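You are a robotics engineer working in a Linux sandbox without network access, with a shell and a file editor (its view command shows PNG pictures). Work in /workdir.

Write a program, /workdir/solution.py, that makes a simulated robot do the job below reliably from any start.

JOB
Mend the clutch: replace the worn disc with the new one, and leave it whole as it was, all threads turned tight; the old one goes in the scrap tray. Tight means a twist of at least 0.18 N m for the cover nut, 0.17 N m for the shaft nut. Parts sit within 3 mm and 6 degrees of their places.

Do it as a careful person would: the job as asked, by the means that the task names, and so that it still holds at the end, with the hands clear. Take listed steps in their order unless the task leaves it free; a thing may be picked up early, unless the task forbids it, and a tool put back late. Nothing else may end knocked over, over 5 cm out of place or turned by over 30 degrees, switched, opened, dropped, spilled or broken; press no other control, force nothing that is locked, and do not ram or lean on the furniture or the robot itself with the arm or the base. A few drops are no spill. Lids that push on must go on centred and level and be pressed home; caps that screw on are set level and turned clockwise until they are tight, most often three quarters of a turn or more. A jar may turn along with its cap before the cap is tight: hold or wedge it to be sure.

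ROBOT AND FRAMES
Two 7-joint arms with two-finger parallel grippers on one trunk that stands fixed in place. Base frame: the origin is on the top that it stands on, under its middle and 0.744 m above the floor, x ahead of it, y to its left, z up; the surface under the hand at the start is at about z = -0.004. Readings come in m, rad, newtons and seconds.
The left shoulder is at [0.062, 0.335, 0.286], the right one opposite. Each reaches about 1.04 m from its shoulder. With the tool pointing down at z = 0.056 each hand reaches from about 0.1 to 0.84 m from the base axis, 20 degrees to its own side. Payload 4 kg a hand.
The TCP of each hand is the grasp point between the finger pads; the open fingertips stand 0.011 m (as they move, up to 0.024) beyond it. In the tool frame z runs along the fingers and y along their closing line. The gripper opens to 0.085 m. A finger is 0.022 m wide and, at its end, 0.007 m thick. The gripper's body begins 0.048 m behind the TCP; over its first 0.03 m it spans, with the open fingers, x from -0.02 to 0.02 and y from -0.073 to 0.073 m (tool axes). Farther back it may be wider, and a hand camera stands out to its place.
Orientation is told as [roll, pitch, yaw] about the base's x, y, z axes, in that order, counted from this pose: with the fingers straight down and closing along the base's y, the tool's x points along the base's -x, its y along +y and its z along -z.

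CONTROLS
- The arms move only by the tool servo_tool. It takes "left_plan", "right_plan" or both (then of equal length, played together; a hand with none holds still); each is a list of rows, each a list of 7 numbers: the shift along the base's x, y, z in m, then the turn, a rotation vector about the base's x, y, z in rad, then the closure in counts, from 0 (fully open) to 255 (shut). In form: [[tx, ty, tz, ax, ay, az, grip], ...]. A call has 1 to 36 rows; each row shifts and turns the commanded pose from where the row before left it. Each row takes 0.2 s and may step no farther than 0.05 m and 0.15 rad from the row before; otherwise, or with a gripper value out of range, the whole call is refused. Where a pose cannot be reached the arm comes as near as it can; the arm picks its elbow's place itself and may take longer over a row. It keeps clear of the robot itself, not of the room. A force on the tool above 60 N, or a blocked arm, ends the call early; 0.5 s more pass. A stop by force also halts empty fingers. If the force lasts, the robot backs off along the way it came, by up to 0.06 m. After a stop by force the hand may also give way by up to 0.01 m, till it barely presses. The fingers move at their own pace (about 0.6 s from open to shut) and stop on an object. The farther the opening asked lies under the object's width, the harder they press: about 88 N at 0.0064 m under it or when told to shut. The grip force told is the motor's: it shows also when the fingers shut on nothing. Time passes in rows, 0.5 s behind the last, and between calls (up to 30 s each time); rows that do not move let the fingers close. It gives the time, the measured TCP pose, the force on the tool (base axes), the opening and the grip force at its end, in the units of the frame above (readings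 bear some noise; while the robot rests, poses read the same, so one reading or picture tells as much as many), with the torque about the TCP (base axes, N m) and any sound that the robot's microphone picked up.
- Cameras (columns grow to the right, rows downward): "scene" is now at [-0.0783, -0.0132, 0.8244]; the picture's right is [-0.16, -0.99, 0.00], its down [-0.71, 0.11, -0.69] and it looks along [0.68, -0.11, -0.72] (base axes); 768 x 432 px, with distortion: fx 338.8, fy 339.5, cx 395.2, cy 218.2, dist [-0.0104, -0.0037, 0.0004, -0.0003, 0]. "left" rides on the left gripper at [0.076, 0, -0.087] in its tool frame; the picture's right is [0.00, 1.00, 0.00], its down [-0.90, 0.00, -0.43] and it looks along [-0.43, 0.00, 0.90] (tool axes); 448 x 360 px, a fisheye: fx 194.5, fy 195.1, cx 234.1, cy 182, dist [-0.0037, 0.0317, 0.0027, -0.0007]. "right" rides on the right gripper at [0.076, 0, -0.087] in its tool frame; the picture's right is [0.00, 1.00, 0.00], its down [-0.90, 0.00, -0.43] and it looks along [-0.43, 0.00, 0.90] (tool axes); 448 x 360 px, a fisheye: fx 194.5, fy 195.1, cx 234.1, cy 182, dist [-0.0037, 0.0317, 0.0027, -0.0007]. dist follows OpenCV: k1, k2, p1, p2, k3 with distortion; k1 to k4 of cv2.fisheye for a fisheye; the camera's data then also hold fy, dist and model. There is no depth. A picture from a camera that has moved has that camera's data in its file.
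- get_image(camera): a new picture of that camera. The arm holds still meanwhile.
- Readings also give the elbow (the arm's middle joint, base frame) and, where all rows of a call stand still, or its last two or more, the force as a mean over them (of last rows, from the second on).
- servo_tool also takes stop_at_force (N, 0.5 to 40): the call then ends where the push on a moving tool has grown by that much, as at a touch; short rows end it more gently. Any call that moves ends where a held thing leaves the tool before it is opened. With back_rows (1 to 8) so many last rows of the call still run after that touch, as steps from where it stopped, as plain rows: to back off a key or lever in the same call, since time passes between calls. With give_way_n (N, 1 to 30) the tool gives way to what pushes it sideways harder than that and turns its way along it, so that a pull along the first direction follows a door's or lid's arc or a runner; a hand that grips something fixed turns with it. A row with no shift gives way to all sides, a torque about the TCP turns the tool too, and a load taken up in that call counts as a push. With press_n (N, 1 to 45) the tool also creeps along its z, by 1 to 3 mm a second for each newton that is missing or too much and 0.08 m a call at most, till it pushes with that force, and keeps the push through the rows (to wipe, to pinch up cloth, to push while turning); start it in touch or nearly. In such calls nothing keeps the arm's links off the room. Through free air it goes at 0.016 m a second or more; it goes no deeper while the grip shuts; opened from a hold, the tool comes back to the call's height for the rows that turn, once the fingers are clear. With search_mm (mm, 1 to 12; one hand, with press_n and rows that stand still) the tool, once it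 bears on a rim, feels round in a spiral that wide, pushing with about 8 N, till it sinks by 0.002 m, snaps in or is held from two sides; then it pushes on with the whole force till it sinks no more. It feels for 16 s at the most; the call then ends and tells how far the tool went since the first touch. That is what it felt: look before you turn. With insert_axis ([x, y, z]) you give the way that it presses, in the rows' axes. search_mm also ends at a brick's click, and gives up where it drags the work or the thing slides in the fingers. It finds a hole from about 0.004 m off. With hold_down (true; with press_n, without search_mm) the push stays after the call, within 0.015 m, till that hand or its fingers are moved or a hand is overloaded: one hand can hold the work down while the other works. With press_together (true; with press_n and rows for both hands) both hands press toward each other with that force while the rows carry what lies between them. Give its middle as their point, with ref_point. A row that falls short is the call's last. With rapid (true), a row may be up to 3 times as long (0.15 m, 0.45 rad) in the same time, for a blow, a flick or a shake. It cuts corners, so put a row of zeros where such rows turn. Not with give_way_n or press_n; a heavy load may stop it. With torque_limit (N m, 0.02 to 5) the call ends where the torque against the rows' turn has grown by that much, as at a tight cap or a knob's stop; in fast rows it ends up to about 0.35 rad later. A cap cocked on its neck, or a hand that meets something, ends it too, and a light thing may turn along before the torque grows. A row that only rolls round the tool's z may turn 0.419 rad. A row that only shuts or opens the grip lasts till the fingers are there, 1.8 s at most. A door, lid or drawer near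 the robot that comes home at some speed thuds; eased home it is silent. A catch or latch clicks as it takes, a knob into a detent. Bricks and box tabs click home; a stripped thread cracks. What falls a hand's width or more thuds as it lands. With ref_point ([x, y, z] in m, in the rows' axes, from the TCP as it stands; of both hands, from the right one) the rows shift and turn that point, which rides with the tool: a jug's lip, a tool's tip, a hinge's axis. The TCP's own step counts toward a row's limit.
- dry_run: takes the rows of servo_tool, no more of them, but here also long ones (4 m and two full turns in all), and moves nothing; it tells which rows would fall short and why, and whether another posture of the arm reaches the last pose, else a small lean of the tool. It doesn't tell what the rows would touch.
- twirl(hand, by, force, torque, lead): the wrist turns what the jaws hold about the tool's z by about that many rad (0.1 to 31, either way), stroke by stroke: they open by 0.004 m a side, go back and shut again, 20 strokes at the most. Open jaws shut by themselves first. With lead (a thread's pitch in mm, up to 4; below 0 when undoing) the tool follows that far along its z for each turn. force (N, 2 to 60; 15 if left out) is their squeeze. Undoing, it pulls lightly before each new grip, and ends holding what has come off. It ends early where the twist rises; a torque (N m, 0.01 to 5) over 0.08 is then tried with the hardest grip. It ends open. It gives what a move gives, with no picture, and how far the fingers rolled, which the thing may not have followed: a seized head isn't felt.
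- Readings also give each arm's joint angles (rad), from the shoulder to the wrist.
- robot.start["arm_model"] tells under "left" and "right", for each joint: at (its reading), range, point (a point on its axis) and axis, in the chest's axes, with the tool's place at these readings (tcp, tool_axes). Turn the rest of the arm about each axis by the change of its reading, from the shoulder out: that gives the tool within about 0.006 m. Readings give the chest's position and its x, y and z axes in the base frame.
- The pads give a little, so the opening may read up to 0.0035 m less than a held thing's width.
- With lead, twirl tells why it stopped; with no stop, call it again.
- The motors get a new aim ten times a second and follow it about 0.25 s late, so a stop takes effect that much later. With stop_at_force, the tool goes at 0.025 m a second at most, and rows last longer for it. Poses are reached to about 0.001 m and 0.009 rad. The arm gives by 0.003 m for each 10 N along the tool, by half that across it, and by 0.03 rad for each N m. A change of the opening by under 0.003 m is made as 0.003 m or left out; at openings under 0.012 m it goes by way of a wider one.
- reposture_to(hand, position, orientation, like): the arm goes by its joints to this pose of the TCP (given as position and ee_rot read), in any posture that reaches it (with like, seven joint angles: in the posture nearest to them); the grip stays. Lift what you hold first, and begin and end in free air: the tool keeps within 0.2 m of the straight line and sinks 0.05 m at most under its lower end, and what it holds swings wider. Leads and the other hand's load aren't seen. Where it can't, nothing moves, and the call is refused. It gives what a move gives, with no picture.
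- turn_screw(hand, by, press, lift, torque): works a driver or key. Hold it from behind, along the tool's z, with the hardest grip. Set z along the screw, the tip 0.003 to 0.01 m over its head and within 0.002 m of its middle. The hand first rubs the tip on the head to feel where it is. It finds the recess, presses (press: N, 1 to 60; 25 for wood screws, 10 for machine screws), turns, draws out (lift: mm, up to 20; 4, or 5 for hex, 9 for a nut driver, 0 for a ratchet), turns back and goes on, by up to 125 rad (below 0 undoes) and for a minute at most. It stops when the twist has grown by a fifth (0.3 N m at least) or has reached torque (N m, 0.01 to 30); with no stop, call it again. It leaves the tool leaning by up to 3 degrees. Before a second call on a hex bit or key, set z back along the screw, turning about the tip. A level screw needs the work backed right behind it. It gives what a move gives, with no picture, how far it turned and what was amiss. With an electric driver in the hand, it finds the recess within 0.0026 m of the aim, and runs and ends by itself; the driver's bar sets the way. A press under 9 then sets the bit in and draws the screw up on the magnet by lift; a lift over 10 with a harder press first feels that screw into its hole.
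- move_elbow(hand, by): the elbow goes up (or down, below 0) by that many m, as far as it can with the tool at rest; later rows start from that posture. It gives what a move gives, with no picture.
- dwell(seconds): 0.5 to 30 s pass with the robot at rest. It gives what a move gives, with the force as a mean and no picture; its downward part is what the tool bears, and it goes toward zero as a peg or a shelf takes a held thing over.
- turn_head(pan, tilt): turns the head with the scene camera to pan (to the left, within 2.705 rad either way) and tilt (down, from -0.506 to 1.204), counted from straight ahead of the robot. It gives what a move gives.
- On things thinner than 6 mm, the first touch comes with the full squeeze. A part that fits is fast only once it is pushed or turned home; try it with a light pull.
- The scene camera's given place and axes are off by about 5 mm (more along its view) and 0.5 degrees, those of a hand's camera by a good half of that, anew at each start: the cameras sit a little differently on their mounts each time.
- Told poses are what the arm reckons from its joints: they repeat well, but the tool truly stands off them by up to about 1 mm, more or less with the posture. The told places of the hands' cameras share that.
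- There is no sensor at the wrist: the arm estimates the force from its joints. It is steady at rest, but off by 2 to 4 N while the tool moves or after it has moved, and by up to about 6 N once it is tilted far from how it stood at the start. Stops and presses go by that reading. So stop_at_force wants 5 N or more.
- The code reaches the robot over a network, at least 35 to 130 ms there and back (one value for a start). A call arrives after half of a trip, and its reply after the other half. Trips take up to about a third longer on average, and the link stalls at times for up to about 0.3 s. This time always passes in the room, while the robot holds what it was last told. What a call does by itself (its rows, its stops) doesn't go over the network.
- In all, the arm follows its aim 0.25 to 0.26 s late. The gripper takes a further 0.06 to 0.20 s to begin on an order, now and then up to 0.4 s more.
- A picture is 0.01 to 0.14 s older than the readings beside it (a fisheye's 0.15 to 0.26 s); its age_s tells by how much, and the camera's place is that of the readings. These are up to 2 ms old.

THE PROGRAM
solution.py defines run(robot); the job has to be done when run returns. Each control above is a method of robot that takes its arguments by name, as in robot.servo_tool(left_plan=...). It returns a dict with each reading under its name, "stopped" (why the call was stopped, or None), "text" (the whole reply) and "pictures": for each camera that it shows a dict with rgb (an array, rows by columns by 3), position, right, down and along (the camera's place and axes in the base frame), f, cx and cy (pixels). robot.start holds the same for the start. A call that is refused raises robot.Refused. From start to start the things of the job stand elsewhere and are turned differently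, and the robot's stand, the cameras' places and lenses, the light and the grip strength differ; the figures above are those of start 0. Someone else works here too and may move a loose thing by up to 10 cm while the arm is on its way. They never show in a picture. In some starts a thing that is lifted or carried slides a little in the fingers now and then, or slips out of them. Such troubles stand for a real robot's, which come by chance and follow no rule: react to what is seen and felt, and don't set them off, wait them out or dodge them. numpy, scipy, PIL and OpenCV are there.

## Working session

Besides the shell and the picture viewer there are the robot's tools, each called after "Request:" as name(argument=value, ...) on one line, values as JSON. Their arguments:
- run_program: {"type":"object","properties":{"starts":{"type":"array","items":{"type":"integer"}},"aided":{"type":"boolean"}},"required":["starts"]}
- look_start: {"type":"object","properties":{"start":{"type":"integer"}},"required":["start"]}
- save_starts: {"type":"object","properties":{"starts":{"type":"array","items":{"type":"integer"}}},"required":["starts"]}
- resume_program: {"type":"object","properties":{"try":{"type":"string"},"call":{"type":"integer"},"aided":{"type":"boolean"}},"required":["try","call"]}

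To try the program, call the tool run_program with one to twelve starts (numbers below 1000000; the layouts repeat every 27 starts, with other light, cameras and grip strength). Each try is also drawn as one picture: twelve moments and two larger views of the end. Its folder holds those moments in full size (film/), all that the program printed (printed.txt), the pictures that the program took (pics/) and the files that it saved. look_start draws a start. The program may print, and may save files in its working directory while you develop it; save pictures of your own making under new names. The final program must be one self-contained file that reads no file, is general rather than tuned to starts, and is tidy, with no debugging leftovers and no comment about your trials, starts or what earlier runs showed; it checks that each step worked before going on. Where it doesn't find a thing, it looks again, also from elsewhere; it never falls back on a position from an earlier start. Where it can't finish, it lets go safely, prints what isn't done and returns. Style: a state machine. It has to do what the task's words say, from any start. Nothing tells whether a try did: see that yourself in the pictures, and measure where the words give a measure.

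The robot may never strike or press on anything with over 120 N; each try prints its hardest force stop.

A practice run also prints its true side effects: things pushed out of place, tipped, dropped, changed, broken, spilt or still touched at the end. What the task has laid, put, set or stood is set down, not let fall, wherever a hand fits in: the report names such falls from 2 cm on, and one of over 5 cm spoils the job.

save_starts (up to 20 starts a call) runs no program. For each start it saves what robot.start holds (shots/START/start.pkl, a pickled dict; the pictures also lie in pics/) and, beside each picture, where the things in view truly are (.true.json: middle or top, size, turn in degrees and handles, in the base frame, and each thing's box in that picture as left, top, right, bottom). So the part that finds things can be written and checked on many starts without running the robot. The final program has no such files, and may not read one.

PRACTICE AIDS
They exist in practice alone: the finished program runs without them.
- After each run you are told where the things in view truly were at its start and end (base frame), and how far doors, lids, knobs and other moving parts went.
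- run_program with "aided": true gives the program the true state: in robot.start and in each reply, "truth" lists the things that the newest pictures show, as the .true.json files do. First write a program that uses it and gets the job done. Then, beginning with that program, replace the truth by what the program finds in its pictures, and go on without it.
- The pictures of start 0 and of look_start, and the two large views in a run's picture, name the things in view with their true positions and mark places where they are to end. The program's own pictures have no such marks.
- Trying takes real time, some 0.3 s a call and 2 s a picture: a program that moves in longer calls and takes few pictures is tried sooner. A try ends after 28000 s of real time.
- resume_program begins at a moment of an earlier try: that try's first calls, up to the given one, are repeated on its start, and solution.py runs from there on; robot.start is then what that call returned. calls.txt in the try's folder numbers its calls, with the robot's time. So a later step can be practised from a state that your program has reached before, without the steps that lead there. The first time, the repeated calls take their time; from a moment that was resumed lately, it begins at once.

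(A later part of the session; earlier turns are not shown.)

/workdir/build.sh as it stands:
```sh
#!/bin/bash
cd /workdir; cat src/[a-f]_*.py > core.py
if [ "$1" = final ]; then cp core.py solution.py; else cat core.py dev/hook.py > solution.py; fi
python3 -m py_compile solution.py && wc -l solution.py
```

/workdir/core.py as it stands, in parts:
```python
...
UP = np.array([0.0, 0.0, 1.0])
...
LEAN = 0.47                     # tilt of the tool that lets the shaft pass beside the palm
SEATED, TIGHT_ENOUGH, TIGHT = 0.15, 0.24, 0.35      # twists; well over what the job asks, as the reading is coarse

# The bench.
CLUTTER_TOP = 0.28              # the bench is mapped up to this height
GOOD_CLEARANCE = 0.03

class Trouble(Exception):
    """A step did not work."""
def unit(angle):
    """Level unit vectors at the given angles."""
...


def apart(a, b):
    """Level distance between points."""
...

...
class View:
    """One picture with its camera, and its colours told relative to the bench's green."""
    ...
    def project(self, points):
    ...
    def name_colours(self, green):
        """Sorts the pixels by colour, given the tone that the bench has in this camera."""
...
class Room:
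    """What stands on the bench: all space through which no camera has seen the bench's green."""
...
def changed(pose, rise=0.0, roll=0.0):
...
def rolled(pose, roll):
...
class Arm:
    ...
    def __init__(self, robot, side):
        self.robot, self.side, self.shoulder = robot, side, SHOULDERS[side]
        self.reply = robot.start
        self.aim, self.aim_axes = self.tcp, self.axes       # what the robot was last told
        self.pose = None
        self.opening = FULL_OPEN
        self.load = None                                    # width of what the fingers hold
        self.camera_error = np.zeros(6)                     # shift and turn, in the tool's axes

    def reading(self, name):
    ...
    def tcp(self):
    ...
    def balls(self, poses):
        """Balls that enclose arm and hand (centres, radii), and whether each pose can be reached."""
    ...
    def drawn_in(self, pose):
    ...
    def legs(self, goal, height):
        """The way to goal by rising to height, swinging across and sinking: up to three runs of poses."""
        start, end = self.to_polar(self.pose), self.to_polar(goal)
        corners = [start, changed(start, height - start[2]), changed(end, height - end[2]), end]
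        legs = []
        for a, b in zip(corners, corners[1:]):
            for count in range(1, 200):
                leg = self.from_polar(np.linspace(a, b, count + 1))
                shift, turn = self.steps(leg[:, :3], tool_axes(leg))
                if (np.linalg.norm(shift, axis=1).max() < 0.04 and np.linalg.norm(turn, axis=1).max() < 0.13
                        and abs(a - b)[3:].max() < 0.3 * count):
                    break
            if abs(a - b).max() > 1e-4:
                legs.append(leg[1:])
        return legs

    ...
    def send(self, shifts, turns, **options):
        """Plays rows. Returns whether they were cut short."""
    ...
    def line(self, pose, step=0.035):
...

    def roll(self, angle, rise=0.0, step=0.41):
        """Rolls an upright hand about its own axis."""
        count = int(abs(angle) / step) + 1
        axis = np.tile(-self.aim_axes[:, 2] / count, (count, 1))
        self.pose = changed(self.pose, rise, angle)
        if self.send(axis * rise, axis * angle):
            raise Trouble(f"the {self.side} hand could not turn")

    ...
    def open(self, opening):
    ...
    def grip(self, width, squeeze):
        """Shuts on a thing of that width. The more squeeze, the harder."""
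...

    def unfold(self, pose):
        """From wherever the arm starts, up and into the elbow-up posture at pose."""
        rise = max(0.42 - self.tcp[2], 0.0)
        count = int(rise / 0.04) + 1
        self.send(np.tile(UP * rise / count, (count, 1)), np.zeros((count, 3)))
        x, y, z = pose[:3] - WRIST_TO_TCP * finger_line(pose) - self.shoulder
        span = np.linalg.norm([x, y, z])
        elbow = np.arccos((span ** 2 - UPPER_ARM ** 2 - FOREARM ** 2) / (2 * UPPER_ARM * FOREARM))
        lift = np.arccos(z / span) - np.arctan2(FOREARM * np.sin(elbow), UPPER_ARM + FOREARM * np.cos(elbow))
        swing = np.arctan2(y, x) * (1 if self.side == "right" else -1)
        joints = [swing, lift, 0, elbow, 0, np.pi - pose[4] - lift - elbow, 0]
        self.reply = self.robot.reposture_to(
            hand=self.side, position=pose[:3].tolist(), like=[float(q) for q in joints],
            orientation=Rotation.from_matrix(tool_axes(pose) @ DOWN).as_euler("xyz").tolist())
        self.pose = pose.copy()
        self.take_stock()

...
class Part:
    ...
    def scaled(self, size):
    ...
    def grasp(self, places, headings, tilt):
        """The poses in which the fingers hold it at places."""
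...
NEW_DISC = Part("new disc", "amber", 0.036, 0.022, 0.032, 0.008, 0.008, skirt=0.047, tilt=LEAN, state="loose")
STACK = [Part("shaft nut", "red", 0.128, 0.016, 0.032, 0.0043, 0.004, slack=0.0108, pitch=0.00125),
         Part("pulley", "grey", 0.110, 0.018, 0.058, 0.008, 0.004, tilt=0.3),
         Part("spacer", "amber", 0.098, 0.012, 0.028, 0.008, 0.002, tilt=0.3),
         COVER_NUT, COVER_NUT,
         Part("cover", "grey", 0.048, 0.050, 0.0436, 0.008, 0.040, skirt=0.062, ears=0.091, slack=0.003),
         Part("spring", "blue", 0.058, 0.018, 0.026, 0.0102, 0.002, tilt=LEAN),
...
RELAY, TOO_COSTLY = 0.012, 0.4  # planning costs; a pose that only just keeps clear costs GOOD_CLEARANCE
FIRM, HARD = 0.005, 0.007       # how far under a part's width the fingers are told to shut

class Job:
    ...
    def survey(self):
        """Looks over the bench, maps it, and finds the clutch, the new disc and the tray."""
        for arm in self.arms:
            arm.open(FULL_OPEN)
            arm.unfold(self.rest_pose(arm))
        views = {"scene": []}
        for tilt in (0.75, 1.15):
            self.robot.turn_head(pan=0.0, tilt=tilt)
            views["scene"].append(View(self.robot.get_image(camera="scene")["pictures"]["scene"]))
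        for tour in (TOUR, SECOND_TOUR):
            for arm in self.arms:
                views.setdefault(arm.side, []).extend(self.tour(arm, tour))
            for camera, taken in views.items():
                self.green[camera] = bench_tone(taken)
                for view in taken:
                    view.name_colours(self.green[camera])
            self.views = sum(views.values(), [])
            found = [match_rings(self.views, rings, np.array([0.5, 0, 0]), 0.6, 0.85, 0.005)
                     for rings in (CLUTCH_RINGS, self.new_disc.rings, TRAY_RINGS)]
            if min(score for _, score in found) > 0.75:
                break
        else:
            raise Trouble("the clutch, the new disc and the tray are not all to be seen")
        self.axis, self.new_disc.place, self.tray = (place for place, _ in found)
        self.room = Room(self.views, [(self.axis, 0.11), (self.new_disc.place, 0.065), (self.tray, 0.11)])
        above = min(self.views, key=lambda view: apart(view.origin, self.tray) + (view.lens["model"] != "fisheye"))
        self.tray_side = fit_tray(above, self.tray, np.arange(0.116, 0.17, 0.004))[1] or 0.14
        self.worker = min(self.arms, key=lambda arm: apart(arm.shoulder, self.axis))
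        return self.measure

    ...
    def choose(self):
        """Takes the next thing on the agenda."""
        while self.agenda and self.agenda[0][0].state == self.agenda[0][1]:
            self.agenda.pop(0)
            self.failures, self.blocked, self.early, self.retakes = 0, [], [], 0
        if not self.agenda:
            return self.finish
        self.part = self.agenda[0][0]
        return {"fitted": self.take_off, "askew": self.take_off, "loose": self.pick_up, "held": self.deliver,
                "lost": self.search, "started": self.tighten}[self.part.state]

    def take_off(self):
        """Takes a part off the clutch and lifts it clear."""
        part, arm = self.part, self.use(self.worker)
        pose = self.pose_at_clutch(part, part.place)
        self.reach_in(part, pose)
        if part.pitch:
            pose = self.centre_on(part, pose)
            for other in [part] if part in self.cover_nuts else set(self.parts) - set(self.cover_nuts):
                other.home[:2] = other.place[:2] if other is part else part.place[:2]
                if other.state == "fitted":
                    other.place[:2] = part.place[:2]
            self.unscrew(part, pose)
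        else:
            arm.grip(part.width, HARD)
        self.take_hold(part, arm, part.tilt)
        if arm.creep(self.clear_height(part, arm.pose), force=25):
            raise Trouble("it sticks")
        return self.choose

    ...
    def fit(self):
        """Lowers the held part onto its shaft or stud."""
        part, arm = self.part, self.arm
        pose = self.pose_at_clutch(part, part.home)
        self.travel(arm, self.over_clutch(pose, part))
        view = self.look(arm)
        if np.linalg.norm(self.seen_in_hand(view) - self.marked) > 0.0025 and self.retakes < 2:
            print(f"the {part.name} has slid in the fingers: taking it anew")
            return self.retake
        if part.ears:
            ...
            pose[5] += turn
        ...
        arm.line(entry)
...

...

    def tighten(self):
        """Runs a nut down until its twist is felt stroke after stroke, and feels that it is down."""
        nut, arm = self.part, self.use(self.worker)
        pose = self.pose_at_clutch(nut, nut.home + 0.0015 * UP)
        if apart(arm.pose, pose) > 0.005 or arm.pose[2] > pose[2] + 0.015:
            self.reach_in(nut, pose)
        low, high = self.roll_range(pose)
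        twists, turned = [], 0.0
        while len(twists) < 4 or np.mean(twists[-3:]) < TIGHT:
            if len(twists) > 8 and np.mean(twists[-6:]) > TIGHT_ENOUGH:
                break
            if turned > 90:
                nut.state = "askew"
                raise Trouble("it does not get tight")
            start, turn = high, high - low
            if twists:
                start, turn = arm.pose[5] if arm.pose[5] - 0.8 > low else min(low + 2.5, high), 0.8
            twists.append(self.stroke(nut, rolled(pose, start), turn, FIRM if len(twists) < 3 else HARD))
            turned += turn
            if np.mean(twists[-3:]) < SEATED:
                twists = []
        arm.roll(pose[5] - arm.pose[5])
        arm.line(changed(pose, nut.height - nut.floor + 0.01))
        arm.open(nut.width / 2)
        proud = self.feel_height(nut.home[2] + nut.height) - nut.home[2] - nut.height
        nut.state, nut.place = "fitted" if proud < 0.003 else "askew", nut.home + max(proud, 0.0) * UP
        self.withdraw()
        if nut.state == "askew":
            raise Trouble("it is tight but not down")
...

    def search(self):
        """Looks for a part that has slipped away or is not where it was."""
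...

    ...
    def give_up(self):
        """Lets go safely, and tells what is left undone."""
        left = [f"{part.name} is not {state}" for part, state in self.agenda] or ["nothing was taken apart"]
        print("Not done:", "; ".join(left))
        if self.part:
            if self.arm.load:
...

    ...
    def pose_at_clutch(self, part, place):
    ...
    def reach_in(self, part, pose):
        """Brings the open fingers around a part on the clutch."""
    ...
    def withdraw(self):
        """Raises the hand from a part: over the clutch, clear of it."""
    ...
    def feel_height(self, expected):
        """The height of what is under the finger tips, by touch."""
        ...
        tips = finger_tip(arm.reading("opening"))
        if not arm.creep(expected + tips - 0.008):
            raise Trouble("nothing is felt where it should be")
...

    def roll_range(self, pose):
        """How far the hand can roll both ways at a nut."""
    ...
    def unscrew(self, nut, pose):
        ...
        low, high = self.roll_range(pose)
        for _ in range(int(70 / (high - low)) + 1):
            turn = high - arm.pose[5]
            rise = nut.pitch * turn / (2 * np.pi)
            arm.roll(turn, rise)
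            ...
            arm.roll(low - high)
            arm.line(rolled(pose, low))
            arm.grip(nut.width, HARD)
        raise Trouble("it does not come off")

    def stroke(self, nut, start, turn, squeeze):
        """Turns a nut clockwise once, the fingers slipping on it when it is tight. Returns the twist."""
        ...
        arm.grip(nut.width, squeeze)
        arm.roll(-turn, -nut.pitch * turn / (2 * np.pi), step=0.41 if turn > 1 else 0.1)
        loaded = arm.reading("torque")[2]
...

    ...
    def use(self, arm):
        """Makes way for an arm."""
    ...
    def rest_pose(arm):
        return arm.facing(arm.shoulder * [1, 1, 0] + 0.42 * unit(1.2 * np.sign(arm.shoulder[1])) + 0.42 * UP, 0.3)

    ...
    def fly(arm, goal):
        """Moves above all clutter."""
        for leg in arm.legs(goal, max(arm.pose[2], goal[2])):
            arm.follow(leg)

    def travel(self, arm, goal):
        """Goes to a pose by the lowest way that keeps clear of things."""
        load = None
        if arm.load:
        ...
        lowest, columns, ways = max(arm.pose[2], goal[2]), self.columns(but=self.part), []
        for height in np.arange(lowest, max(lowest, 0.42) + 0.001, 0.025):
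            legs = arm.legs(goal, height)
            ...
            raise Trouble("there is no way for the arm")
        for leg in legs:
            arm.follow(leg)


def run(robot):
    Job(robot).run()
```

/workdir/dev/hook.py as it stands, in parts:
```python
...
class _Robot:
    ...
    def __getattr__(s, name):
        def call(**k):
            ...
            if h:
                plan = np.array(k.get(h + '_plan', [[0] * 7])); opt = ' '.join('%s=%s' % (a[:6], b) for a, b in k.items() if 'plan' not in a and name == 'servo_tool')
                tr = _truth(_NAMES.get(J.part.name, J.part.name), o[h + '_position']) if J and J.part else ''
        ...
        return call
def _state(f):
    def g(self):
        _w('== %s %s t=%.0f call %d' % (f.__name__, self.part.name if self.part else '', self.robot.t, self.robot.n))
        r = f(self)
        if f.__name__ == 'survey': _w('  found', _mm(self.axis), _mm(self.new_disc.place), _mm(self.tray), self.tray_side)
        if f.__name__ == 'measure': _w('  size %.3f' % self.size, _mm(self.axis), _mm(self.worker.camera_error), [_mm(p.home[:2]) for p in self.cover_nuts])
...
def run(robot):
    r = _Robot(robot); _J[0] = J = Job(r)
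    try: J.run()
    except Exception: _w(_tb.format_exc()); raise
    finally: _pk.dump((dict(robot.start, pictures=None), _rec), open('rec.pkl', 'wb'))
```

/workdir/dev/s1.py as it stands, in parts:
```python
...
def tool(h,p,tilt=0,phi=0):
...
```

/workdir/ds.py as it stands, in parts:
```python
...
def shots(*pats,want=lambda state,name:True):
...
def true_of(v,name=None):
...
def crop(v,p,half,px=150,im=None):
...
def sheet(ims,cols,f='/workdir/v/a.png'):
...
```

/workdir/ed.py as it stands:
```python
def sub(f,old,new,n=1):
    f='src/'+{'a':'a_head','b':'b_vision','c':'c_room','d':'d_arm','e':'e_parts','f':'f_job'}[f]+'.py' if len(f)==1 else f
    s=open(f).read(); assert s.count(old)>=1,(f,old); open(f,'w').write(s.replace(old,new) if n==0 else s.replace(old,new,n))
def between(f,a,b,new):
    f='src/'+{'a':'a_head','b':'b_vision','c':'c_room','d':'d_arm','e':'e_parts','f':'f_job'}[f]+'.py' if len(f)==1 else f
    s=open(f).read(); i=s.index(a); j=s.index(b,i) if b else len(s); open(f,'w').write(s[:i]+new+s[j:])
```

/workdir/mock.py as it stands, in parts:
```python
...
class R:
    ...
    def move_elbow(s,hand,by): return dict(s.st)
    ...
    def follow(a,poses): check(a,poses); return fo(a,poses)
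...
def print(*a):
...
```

```bash
cd /workdir && cp -r src src_017 && python3 - <<'E'
exec(open('ed.py').read())
sub('a','''SEATED, TIGHT_ENOUGH, TIGHT = 0.15, 0.24, 0.35      # twists; well over what the job asks, as the reading is coarse
''','''THREAD = 8 * 2 * np.pi          # no nut needs more turning than this
TIGHT, WELL_TIGHT = 0.18, 0.35  # the twist that the job asks, and the one aimed at, as the reading is coarse
''')
sub('d','for count in range(1, 200):','for count in range(2, 200):')
sub('d','abs(a - b)[3:].max() < 0.3 * count','abs(a - b)[3:].max() < 0.2 * count')
sub('d','def roll(self, angle, rise=0.0, step=0.41):\n        """Rolls an upright hand about its own axis."""',
 'def roll(self, angle, rise=0.0, step=0.2):\n        """Rolls an upright hand about its own axis, slowly enough for the wrist to do it alone."""')
sub('d','''    def unfold(self, pose):
        """From wherever the arm starts, up and into the elbow-up posture at pose."""
        rise = max(0.42 - self.tcp[2], 0.0)
        count = int(rise / 0.04) + 1
        self.send(np.tile(UP * rise / count, (count, 1)), np.zeros((count, 3)))
''','''    def raise_elbow(self):
        """Puts the elbow back on top if it has drifted aside."""
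        if np.linalg.norm(self.balls(self.pose)[0][3] - self.reading("elbow")) > 0.045:
            self.reply = self.robot.move_elbow(hand=self.side, by=0.2)

    @property
    def twisted(self):
        """Whether the upper arm has turned round, which leaves the shoulder little play."""
        return abs(self.reading("joint angles")[2]) > 1.3

    def rise(self):
        """Straight up above all clutter, from wherever the arm starts."""
        rise = max(SAFE_HEIGHT - self.tcp[2], 0.0)
        count = int(rise / 0.04) + 2
        self.send(np.tile(UP * rise / count, (count, 1)), np.zeros((count, 3)))

    def unfold(self, pose):
        """Goes through free air into the elbow-up posture at pose."""
''')
sub('a','GOOD_CLEARANCE = 0.03','SAFE_HEIGHT = 0.42              # of a hand that passes over everything\nGOOD_CLEARANCE = 0.03')
sub('f','''            arm.unfold(self.rest_pose(arm))
''','''            arm.rise()
            arm.unfold(self.rest_pose(arm))
''')
sub('f','FIRM, HARD = 0.005, 0.007       # how far under a part\'s width the fingers are told to shut',
 'LIGHT, FIRM, HARD = 0.005, 0.008, 0.012         # how far under a part\'s width the fingers are told to shut')
sub('f','arm.grip(part.width, HARD)','arm.grip(part.width, FIRM)',0)
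between('f','    def tighten(self):','    def search(self):','''    def tighten(self):
        """Runs a nut down, turns it on with ever more squeeze until it is tight, and feels that it is down."""
        nut, arm = self.part, self.use(self.worker)
        pose = self.pose_at_clutch(nut, nut.home + 0.0015 * UP)
        if apart(arm.pose, pose) > 0.005 or arm.pose[2] > pose[2] + 0.015:
            self.reach_in(nut, pose)
        low, high = self.roll_range(pose)
        twists = [0.0]
        while min(twists[-2:]) < 0.25 and (len(twists) - 1) * (high - low) < THREAD:
            twists.append(self.stroke(nut, rolled(pose, high), high - low, LIGHT))
        for squeeze in (LIGHT, FIRM, HARD, HARD, HARD):
            twist = np.mean([self.stroke(nut, changed(pose, roll=0.4), 0.8, squeeze) for _ in range(5)])
            if twist > (TIGHT if squeeze == HARD else WELL_TIGHT):
                break
        arm.line(changed(pose, nut.height - nut.floor + 0.012))
        arm.open(nut.width / 2)
        proud = self.feel_height(nut.home[2] + nut.height) - nut.home[2] - nut.height
        nut.place = nut.home + max(proud, 0.0) * UP
        self.withdraw()
        if proud > 0.003:
            nut.state = "askew"
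            raise Trouble("it does not run down")
        if twist < TIGHT:
            raise Trouble("it does not get tight")
        nut.state = "fitted"
        return self.choose

''')
sub('f','''        arm.roll(-turn, -nut.pitch * turn / (2 * np.pi), step=0.41 if turn > 1 else 0.1)''','''        arm.roll(-turn, -nut.pitch * turn / (2 * np.pi))''')
sub('f','''        for _ in range(int(70 / (high - low)) + 1):
            turn = high - arm.pose[5]
''','''        for _ in range(int(1.5 * THREAD / (high - low)) + 1):
            arm.grip(nut.width, HARD)
            turn = high - arm.pose[5]
''')
sub('f','''            arm.line(rolled(pose, low))
            arm.grip(nut.width, HARD)
''','''            arm.line(rolled(pose, low))
''')
sub('f','expected + tips - 0.008','expected + tips - 0.013')
sub('f','''        while self.agenda and self.agenda[0][0].state == self.agenda[0][1]:
            self.agenda.pop(0)
            self.failures, self.blocked, self.early, self.retakes = 0, [], [], 0
        if not self.agenda:
            return self.finish
''','''        while self.agenda[0][0].state == self.agenda[0][1]:
            if len(self.agenda) == 1:
                return self.finish
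            self.agenda.pop(0)
            self.failures, self.blocked, self.early, self.retakes = 0, [], [], 0
''')
sub('f','''        left = [f"{part.name} is not {state}" for part, state in self.agenda] or ["nothing was taken apart"]
        print("Not done:", "; ".join(left))
''','''        left = [f"the {part.name} is not {state}" for part, state in dict(self.agenda).items() if part.state != state]
        print("Not done:", "; ".join(left) or ("the arms are not at rest" if self.agenda else "nothing was changed"))
''')
sub('f','0.42 * unit(1.2 * np.sign(arm.shoulder[1])) + 0.42 * UP, 0.3)','0.53 * unit(1.15 * np.sign(arm.shoulder[1])) + SAFE_HEIGHT * UP, 0.3)')
sub('f','''        for leg in arm.legs(goal, max(arm.pose[2], goal[2])):
            arm.follow(leg)
''','''        for leg in arm.legs(goal, max(arm.pose[2], goal[2])):
            arm.follow(leg)
        if arm.twisted:
            arm.unfold(goal)
        arm.raise_elbow()
''')
sub('f','''        load = None
        if arm.load:
''','''        if arm.twisted:
            self.fly(arm, arm.drawn_in(changed(arm.pose, SAFE_HEIGHT - arm.pose[2])))
        arm.raise_elbow()
        load = None
        if arm.load:
''')
sub('f','max(lowest, 0.42)','max(lowest, SAFE_HEIGHT)')
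sub('f','''        for leg in legs:
            arm.follow(leg)


def run''','''        for leg in legs:
            arm.follow(leg)
            arm.raise_elbow()


def run''')
E
./build.sh; cat mock.py | head -70; grep -A1 -h 'seen_in_hand' runs/017_start{29,42,45,48}/log.txt | grep -B1 slid
```

```text
1445 solution.py
"""offline dry run of the whole job on the survey dataset, checked against the true things"""
import sys,os,time,pickle,traceback; sys.path.insert(0,'dev')
from data import load,cam
exec(open('core.py').read())
TT=pickle.load(open('truth.pkl','rb'))
src=open('t5.py').read(); exec(src[src.index('def Rof'):src.index('DISC=')])
class Refused(Exception): pass
class R:
    Refused=Refused
    def __init__(s):
        s.st={}; s.t=0
        for h,y in(('left',.1),('right',-.35)): s.st.update({h+'_position':[.45,y,.37],h+'_ee_rot':[0,0,0],h+'_opening':.085,h+'_finger_force':0,h+'_torque':[0,0,0],h+'_force':[0,0,0],h+'_elbow':[0,0,.7],h+'_joint angles':[0]*7})
        s.st['stopped']=None; s.st['text']=''; s.start=dict(s.st); s.touch=None
    def servo_tool(s,**k):
        h='left' if 'left_plan' in k else 'right'; P=np.array(k[h+'_plan']); assert 1<=len(P)<=36
        p=np.array(s.st[h+'_position']); Q=Rotation.from_euler('xyz',s.st[h+'_ee_rot']); s.st['stopped']=None
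        for r in P:
            assert np.linalg.norm(r[:3])<=.05,r
            z=Q.as_matrix()[:,2]; assert np.linalg.norm(r[3:6])<=(.419 if np.linalg.norm(np.cross(z,r[3:6]))<2e-3 else .15),r
            p=p+r[:3]; Q=Rotation.from_rotvec(r[3:6])*Q
            if 'stop_at_force' in k and s.touch is not None and p[2]<s.touch: p[2]=s.touch; s.st['stopped']='touch'; break
        s.t+=.5+.2*len(P)
        s.st[h+'_position']=p.tolist(); s.st[h+'_ee_rot']=Q.as_euler('xyz').tolist()
        w=.085*(1-P[-1,6]/255); part=s.J.part; g=part is not None and w<part.width
        s.st[h+'_opening']=part.width if g else w; s.st[h+'_finger_force']=50*g; s.st[h+'_torque']=[0,0,.5*g]
        arm=s.J.arms[h=='right']
        return dict(s.st)
    def reposture_to(s,hand,position,orientation,like):
        s.st[hand+'_position']=position; s.st[hand+'_ee_rot']=orientation; return dict(s.st)
    def move_elbow(s,hand,by): return dict(s.st)
def main(s,verbose):
    T=TT[s]; r=R(); J=r.J=Job(r); G=globals()
    z0=T['new disc'][0]['foot_top_z'][0]; ax=np.array([*T['shaft nut'][0]['centre'][:2],z0]); size=apart(*[t['centre'] for t in T['cover nut']][:2])/.16
    disc=np.array([*T['new disc'][0]['centre'][:2],z0]); tray=np.array([*T['scrap tray top'][0]['top'][:2],z0])
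    cache=f'/tmp/room{s}.pkl'
    if not os.path.exists(cache): pickle.dump(Room([v for k,v in views_of(s).items() if k[0]!='c'],((ax,.11),(disc,.065),(tray,.11))).__dict__,open(cache,'wb'))
    J.room=Room.__new__(Room); J.room.__dict__=pickle.load(open(cache,'rb'))
    LP=np.vstack([leaf(t) for t in T['leaflet']])
    small=[t for k,v in T.items() for t in v if 'centre' in t and k not in('leaflet','new disc','clutch cover','belt pulley','cover nut','shaft nut','scrap tray','square mast') and max(t['size'][:2])<.12]
    from scipy.spatial import cKDTree; tree=cKDTree(LP); worst={}; cur=['']; log=[]; SP=[]
    def survey():
        for a in J.arms: a.open(FULL_OPEN); a.unfold(J.rest_pose(a))
        J.axis,J.new_disc.place,J.tray=ax.copy(),disc.copy(),tray.copy(); J.tray_side=T['scrap tray'][0]['size'][0] if 'scrap tray' in T else .15
        J.worker=min(J.arms,key=lambda a:apart(a.shoulder,ax)); r.touch=z0+PULLEY_TOP*size+finger_tip(.042); return J.measure
    J.survey=survey; J.look=lambda a:None
    tops=np.array([ax+NUT_TOP*size*UP]+[[*t['centre'][:2],z0+COVER_NUT_TOP*size] for t in T['cover nut'][:2]])
    G.update(match_rings=lambda *a,**k:(ax,1),adjust=lambda v,p,f,re:(tops[:len(p)],np.zeros(6),.1),find_studs=lambda *a:tops[1:],fit_tray=lambda *a:(tray,.15),find_ears=lambda *a:J.stud_angle,find_ear_holes=lambda v,p,a,s:a)
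    J.seen_in_hand=lambda *v:J.offset; J.find=lambda p,*a:p.place
    G['lies_in_tray']=lambda *a:True; fh=J.feel_height
    def feel(h): r.touch=h+finger_tip(J.worker.opening); x=fh(h); r.touch=None; return x
    J.feel_height=feel
    J.comes_free=lambda:cur[0].startswith('take_off')
    sd=J.set_down
    def set_down(pose,*a):
        r.touch=pose[2]; sd(pose,*a); r.touch=None; p=J.part; SP.append((pose,p.extent))
        d=min([apart(t['centre'],pose)-max(t['size'][:2])/2 for t in small]+[9]); dl=apart(LP[LP[:,2]<.08],pose).min()
        log.append('%s%s%.1f@%.2f,%.2f'%(p.name[:8],J.arm.side[0].upper(),pose[4],*pose[:2])+('(!%.0f)'%(1000*(min(d,dl)-p.extent)) if min(d,dl)-p.extent<.015 else ''))
    J.set_down=set_down
    def check(arm,poses):
        c,rad,ok=arm.balls(poses); g=(tree.query(c)[0]-rad).min()
        if not ok.all(): g=-1
        worst[cur[0]]=min(worst.get(cur[0],9),g)
        if verbose and g<.012:
            gg=(tree.query(c)[0]-rad); i,b=np.unravel_index(gg.argmin(),gg.shape); print('   ',arm.side,'true %.0f map %.0f'%(1000*g,1000*(J.room.gap(c)-rad)[i,b]),'row',i,'of',len(poses),'ball',b,c[i,b].round(3),poses[i].round(2))
    fo,cr=Arm.follow,Arm.creep
    def follow(a,poses): check(a,poses); return fo(a,poses)
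    def creep(a,h,force=7.,**k): x=cr(a,h,force,**k); check(a,a.pose[None]); return x
    Arm.follow,Arm.creep=follow,creep
    t0=time.process_time(); st=J.survey; n=0
    try:
  .. seen_in_hand [-2.7 -0.4 30.7] offset [-4.8 0.0 29.6]
!! the spring has slid in the fingers: taking it anew
--
  .. seen_in_hand [-3.0 -0.2 30.4] offset [-5.3 0.0 29.2]
!! the spring has slid in the fingers: taking it anew
--
  .. seen_in_hand [-6.4 -2.0 28.7] offset [-5.4 0.0 29.2]
!! the spring has slid in the fingers: taking it anew
--
  .. seen_in_hand [-4.9 -0.1 29.5] offset [-7.3 -0.0 28.3]
!! the spring has slid in the fingers: taking it anew
--
  .. seen_in_hand [-4.1 -0.1 29.9] offset [-6.3 0.0 28.8]
!! the spring has slid in the fingers: taking it anew
```

```bash
cd /workdir && cat > t20.py <<'E'
exec(open('ds.py').read())
ims=[]
for v in shots('017_start29','017_start42','017_start45','017_start48',want=lambda s,n:s in('pick_up','fit') and n=='spring'):
    if v.opening>.04 or sum(r==v.run for r,_ in ims)>=2: continue
    L=open(f'runs/{v.run}/log.txt').read(); m=re.search(r'#%d pic.*\n.*seen_in_hand \[(.*?)\]'%v.call,L)
    p=v.tcp+v.tool@(np.array(m[1].split(),float)/1000); part=STACK[6].scaled(v.size)
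    im=v.lens['rgb'][...,::-1].copy()
    for r,h in part.circles:
        for u in v.project(p+h*UP+r*unit(np.arange(12)*np.pi/6)): im[int(u[1]+.5),int(u[0]+.5)]=(0,255,255)
    t=true_of(v); print(v.run,v.state,m[1],(1000*(p-t['centre'])[:2]).round(1))
    ims.append((v.run,crop(v,p+.01*UP,.035,220,im)))
sheet([i for _,i in ims],4)
E
python3 t20.py
```

```text
017_start29 pick_up -4.8 0.4 29.6 [ 2.2 -0.1]
017_start29 fit -2.7 -0.4 30.7 [4.2 0.8]
017_start42 pick_up -5.4 0.3 29.2 [ 0.5 -0.5]
017_start42 fit -6.4 -2.0 28.7 [-0.8  2.7]
017_start45 pick_up -7.3 -0.4 28.3 [0.  1.8]
017_start45 fit -4.9 -0.1 29.5 [3.1 1.8]
017_start48 pick_up -6.3 0.8 28.8 [ 1.4 -0.1]
017_start48 fit -4.1 -0.1 29.9 [ 1.5 -2.5]
```

View /workdir/v/a.png

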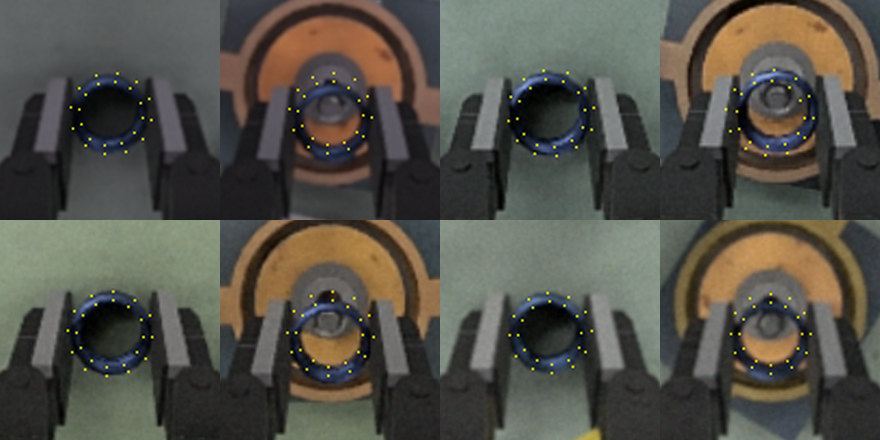

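```bash
cd /workdir && python3 - <<'E'
exec(open('ed.py').read())
sub('f','- self.marked) > 0.0025 and','- self.marked) > max(0.0025, 0.4 * part.bore) and')
sub('dev/hook.py','''        r = f(self)
        if f.__name__ == 'survey'""'''[:-2],'''        _dump(self, f.__name__)
        r = f(self)
        if f.__name__ == 'survey\'''')
sub('dev/hook.py','def _state(f):','''_states = {}
def _dump(J, state):
    if not J.agenda: return
    d = {k: v for k, v in J.__dict__.items() if k not in ('robot', 'room', 'arms', 'grasps', 'views', 'worker', 'arm', 'parts', 'agenda', 'part', 'grasp', 'new_disc')}
    _states[J.robot.n] = _pk.dumps((d, [{k: v for k, v in a.__dict__.items() if k not in ('robot', 'reply')} for a in J.arms], [p.__dict__ for p in J.parts],
        [(J.parts.index(p), s) for p, s in J.agenda], J.parts.index(J.part), J.arms.index(J.worker), J.arms.index(J.arm), J.grasp and (J.arms.index(J.grasp[0]), J.grasp[1])))
    if 'views' not in _states:
        _states['views'] = [(dict(v.lens, rgb=cv2.imencode('.png', v.lens['rgb'])[1]), cv2.imencode('.png', v.seen)[1]) for v in J.views]
def _restore(J, path, call):
    S = _pk.load(open(path, 'rb')); d, arms, parts, agenda, part, worker, arm, grasp = _pk.loads(S[call]); J.__dict__.update(d)
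    for a, x in zip(J.arms, arms): a.__dict__.update(x)
    J.parts = [p.scaled(J.size) for p in STACK + [NEW_DISC]]
    for p, x in zip(J.parts, parts): p.__dict__.update({k: v for k, v in x.items() if k in ('state', 'home', 'place', 'spot', 'top') or not hasattr(p, k)})
    J.new_disc = J.parts[-1]; J.agenda = [(J.parts[i], s) for i, s in agenda]; J.part = J.parts[part]; J.worker = J.arms[worker]; J.arm = J.arms[arm]; J.grasp = grasp and (J.arms[grasp[0]], grasp[1])
    n = (len(S['views']) - 2) // 2
    for (lens, seen), cam in zip(S['views'], ['scene'] * 2 + ['left'] * n + ['right'] * n):
        v = View(dict(lens, rgb=cv2.imdecode(lens['rgb'], 1))); v.seen = cv2.imdecode(seen, 0); v.name_colours(J.green[cam]); J.views.append(v)
    J.room = Room(J.views, S['known']); J.robot.n = call
_room_init = Room.__init__
def _room(self, views, known): _states['known'] = _pk.loads(_pk.dumps(known)); _room_init(self, views, known)
Room.__init__ = _room
def _state(f):''')
sub('dev/hook.py','''    try: J.run()
''','''    if '_RESUME' in globals(): _restore(J, *_RESUME); J.survey = J.choose
    try: _MAIN(J) if '_MAIN' in globals() else J.run()
''')
sub('dev/hook.py',"open('rec.pkl', 'wb'))","open('rec.pkl', 'wb')); _pk.dump(_states, open('states.pkl', 'wb'))")
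sub('dev/hook.py',"if 'plan' not in a and name == 'servo_tool')","if 'plan' not in a and name == 'servo_tool') + name * (name != 'servo_tool')")
E
./build.sh; cat all.sh; time bash all.sh 2>&1 | cut -c1-200 | tail -30; df -h /workdir | tail -1; du -sh runs
```

```text
1468 solution.py
./build.sh >/dev/null; (python3 mock.py $(seq 0 13) > /tmp/a.txt 2>&1 & python3 mock.py $(seq 14 26) > /tmp/b.txt 2>&1; wait) ; cat /tmp/a.txt /tmp/b.txt | uniq -c | cut -c6-260
 1 0 right cpu 2 min 21 {} ['worn disR0.5@0.76,0.13']
 1 1 right cpu 3 min 15 {'pick_up new disc': 14} ['worn disR0.5@0.82,-0.08']
 1 2 right cpu 7 min 10 {'pick_up new disc': 10} ['worn disR0.5@0.78,0.06', 'new discL0.8@0.83,0.24', 'new discL0.4@0.75,-0.10']
 1 3 right cpu 5 min 13 {'pick_up new disc': 12} ['worn disR0.5@0.78,-0.08', 'new discL0.4@0.79,0.11']
 1 4 right cpu 3 min 20 {} ['worn disR0.5@0.85,-0.05']
 1 5 right cpu 8 min 13 {'park cover nut': 12} ['worn disR0.5@0.87,-0.44', 'worn disR0.6@0.89,-0.09', 'new discL0.6@0.75,0.04']
 1 6 right cpu 4 min 30 {} ['worn disR0.5@0.79,0.02', 'worn disL0.4@0.84,0.28']
 1 7 left cpu 3 min 20 {} ['worn disL0.5@0.20,-0.01']
 1 8 right cpu 4 min 37 {} ['worn disR0.5@0.77,-0.06', 'worn disL0.4@0.85,0.15']
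 1 9 right cpu 4 min 23 {} ['worn disR0.5@0.82,-0.09', 'new discL0.3@0.77,0.09']
 1 10 right cpu 5 min 29 {} ['worn disR0.5@0.80,-0.05', 'worn disL0.5@0.77,0.23', 'new discR0.7@0.80,-0.11']
 1 11 right cpu 5 min 46 {} ['worn disR0.5@0.80,0.01', 'new discL0.4@0.38,0.12']
 1 12 right cpu 4 min 31 {} ['worn disR0.5@0.80,-0.02', 'new discL0.2@0.40,0.09']
 1 13 right cpu 4 min 23 {} ['worn disR0.5@0.78,-0.10', 'new discL0.3@0.77,0.09']
 1 14 right cpu 5 min 28 {} ['worn disR0.5@0.77,-0.04', 'worn disL0.4@0.86,0.23']
 1 15 right cpu 5 min 11 {'pick_up new disc': 10} ['worn disR0.5@0.87,-0.06', 'new discL0.6@0.78,0.13']
 1 16 right cpu 8 min 2 {'pick_up worn disc': 1} ['worn disR0.5@0.88,-0.44', 'worn disR0.5@0.81,-0.15', 'worn disL0.6@0.85,0.14']
 1 17 right cpu 4 min 26 {} ['worn disR0.5@0.74,-0.06']
 1 18 right cpu 7 min 33 {} ['worn disR0.5@0.75,-0.12', 'new discL0.2@0.72,0.07']
 1 19 right cpu 4 min 24 {} ['worn disR0.5@0.82,-0.05', 'new discL0.3@0.75,0.13']
 1 20 right cpu 2 min 22 {} ['worn disR0.5@0.82,0.02']
 1 21 left cpu 3 min 38 {} ['worn disL0.5@0.16,-0.07']
 1 22 right cpu 2 min 38 {} ['worn disR0.5@0.78,0.08']
 1 23 right cpu 5 min 26 {} ['worn disR0.5@0.80,0.00', 'new discL0.2@0.74,0.19']
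 1 24 right cpu 2 min 34 {} ['worn disR0.5@0.74,0.16']
 1 25 right cpu 3 min 27 {} ['worn disR0.5@0.17,0.07']
 1 26 right cpu 6 min 37 {} ['worn disR0.5@0.86,-0.51', 'worn disR0.5@0.86,-0.03', 'worn disL0.6@0.83,0.15']
/dev/vda        252G  2.7G   79G   4% /
1.1G	runs
real	1m2.588s
user	1m53.493s
sys	0m2.669s
```

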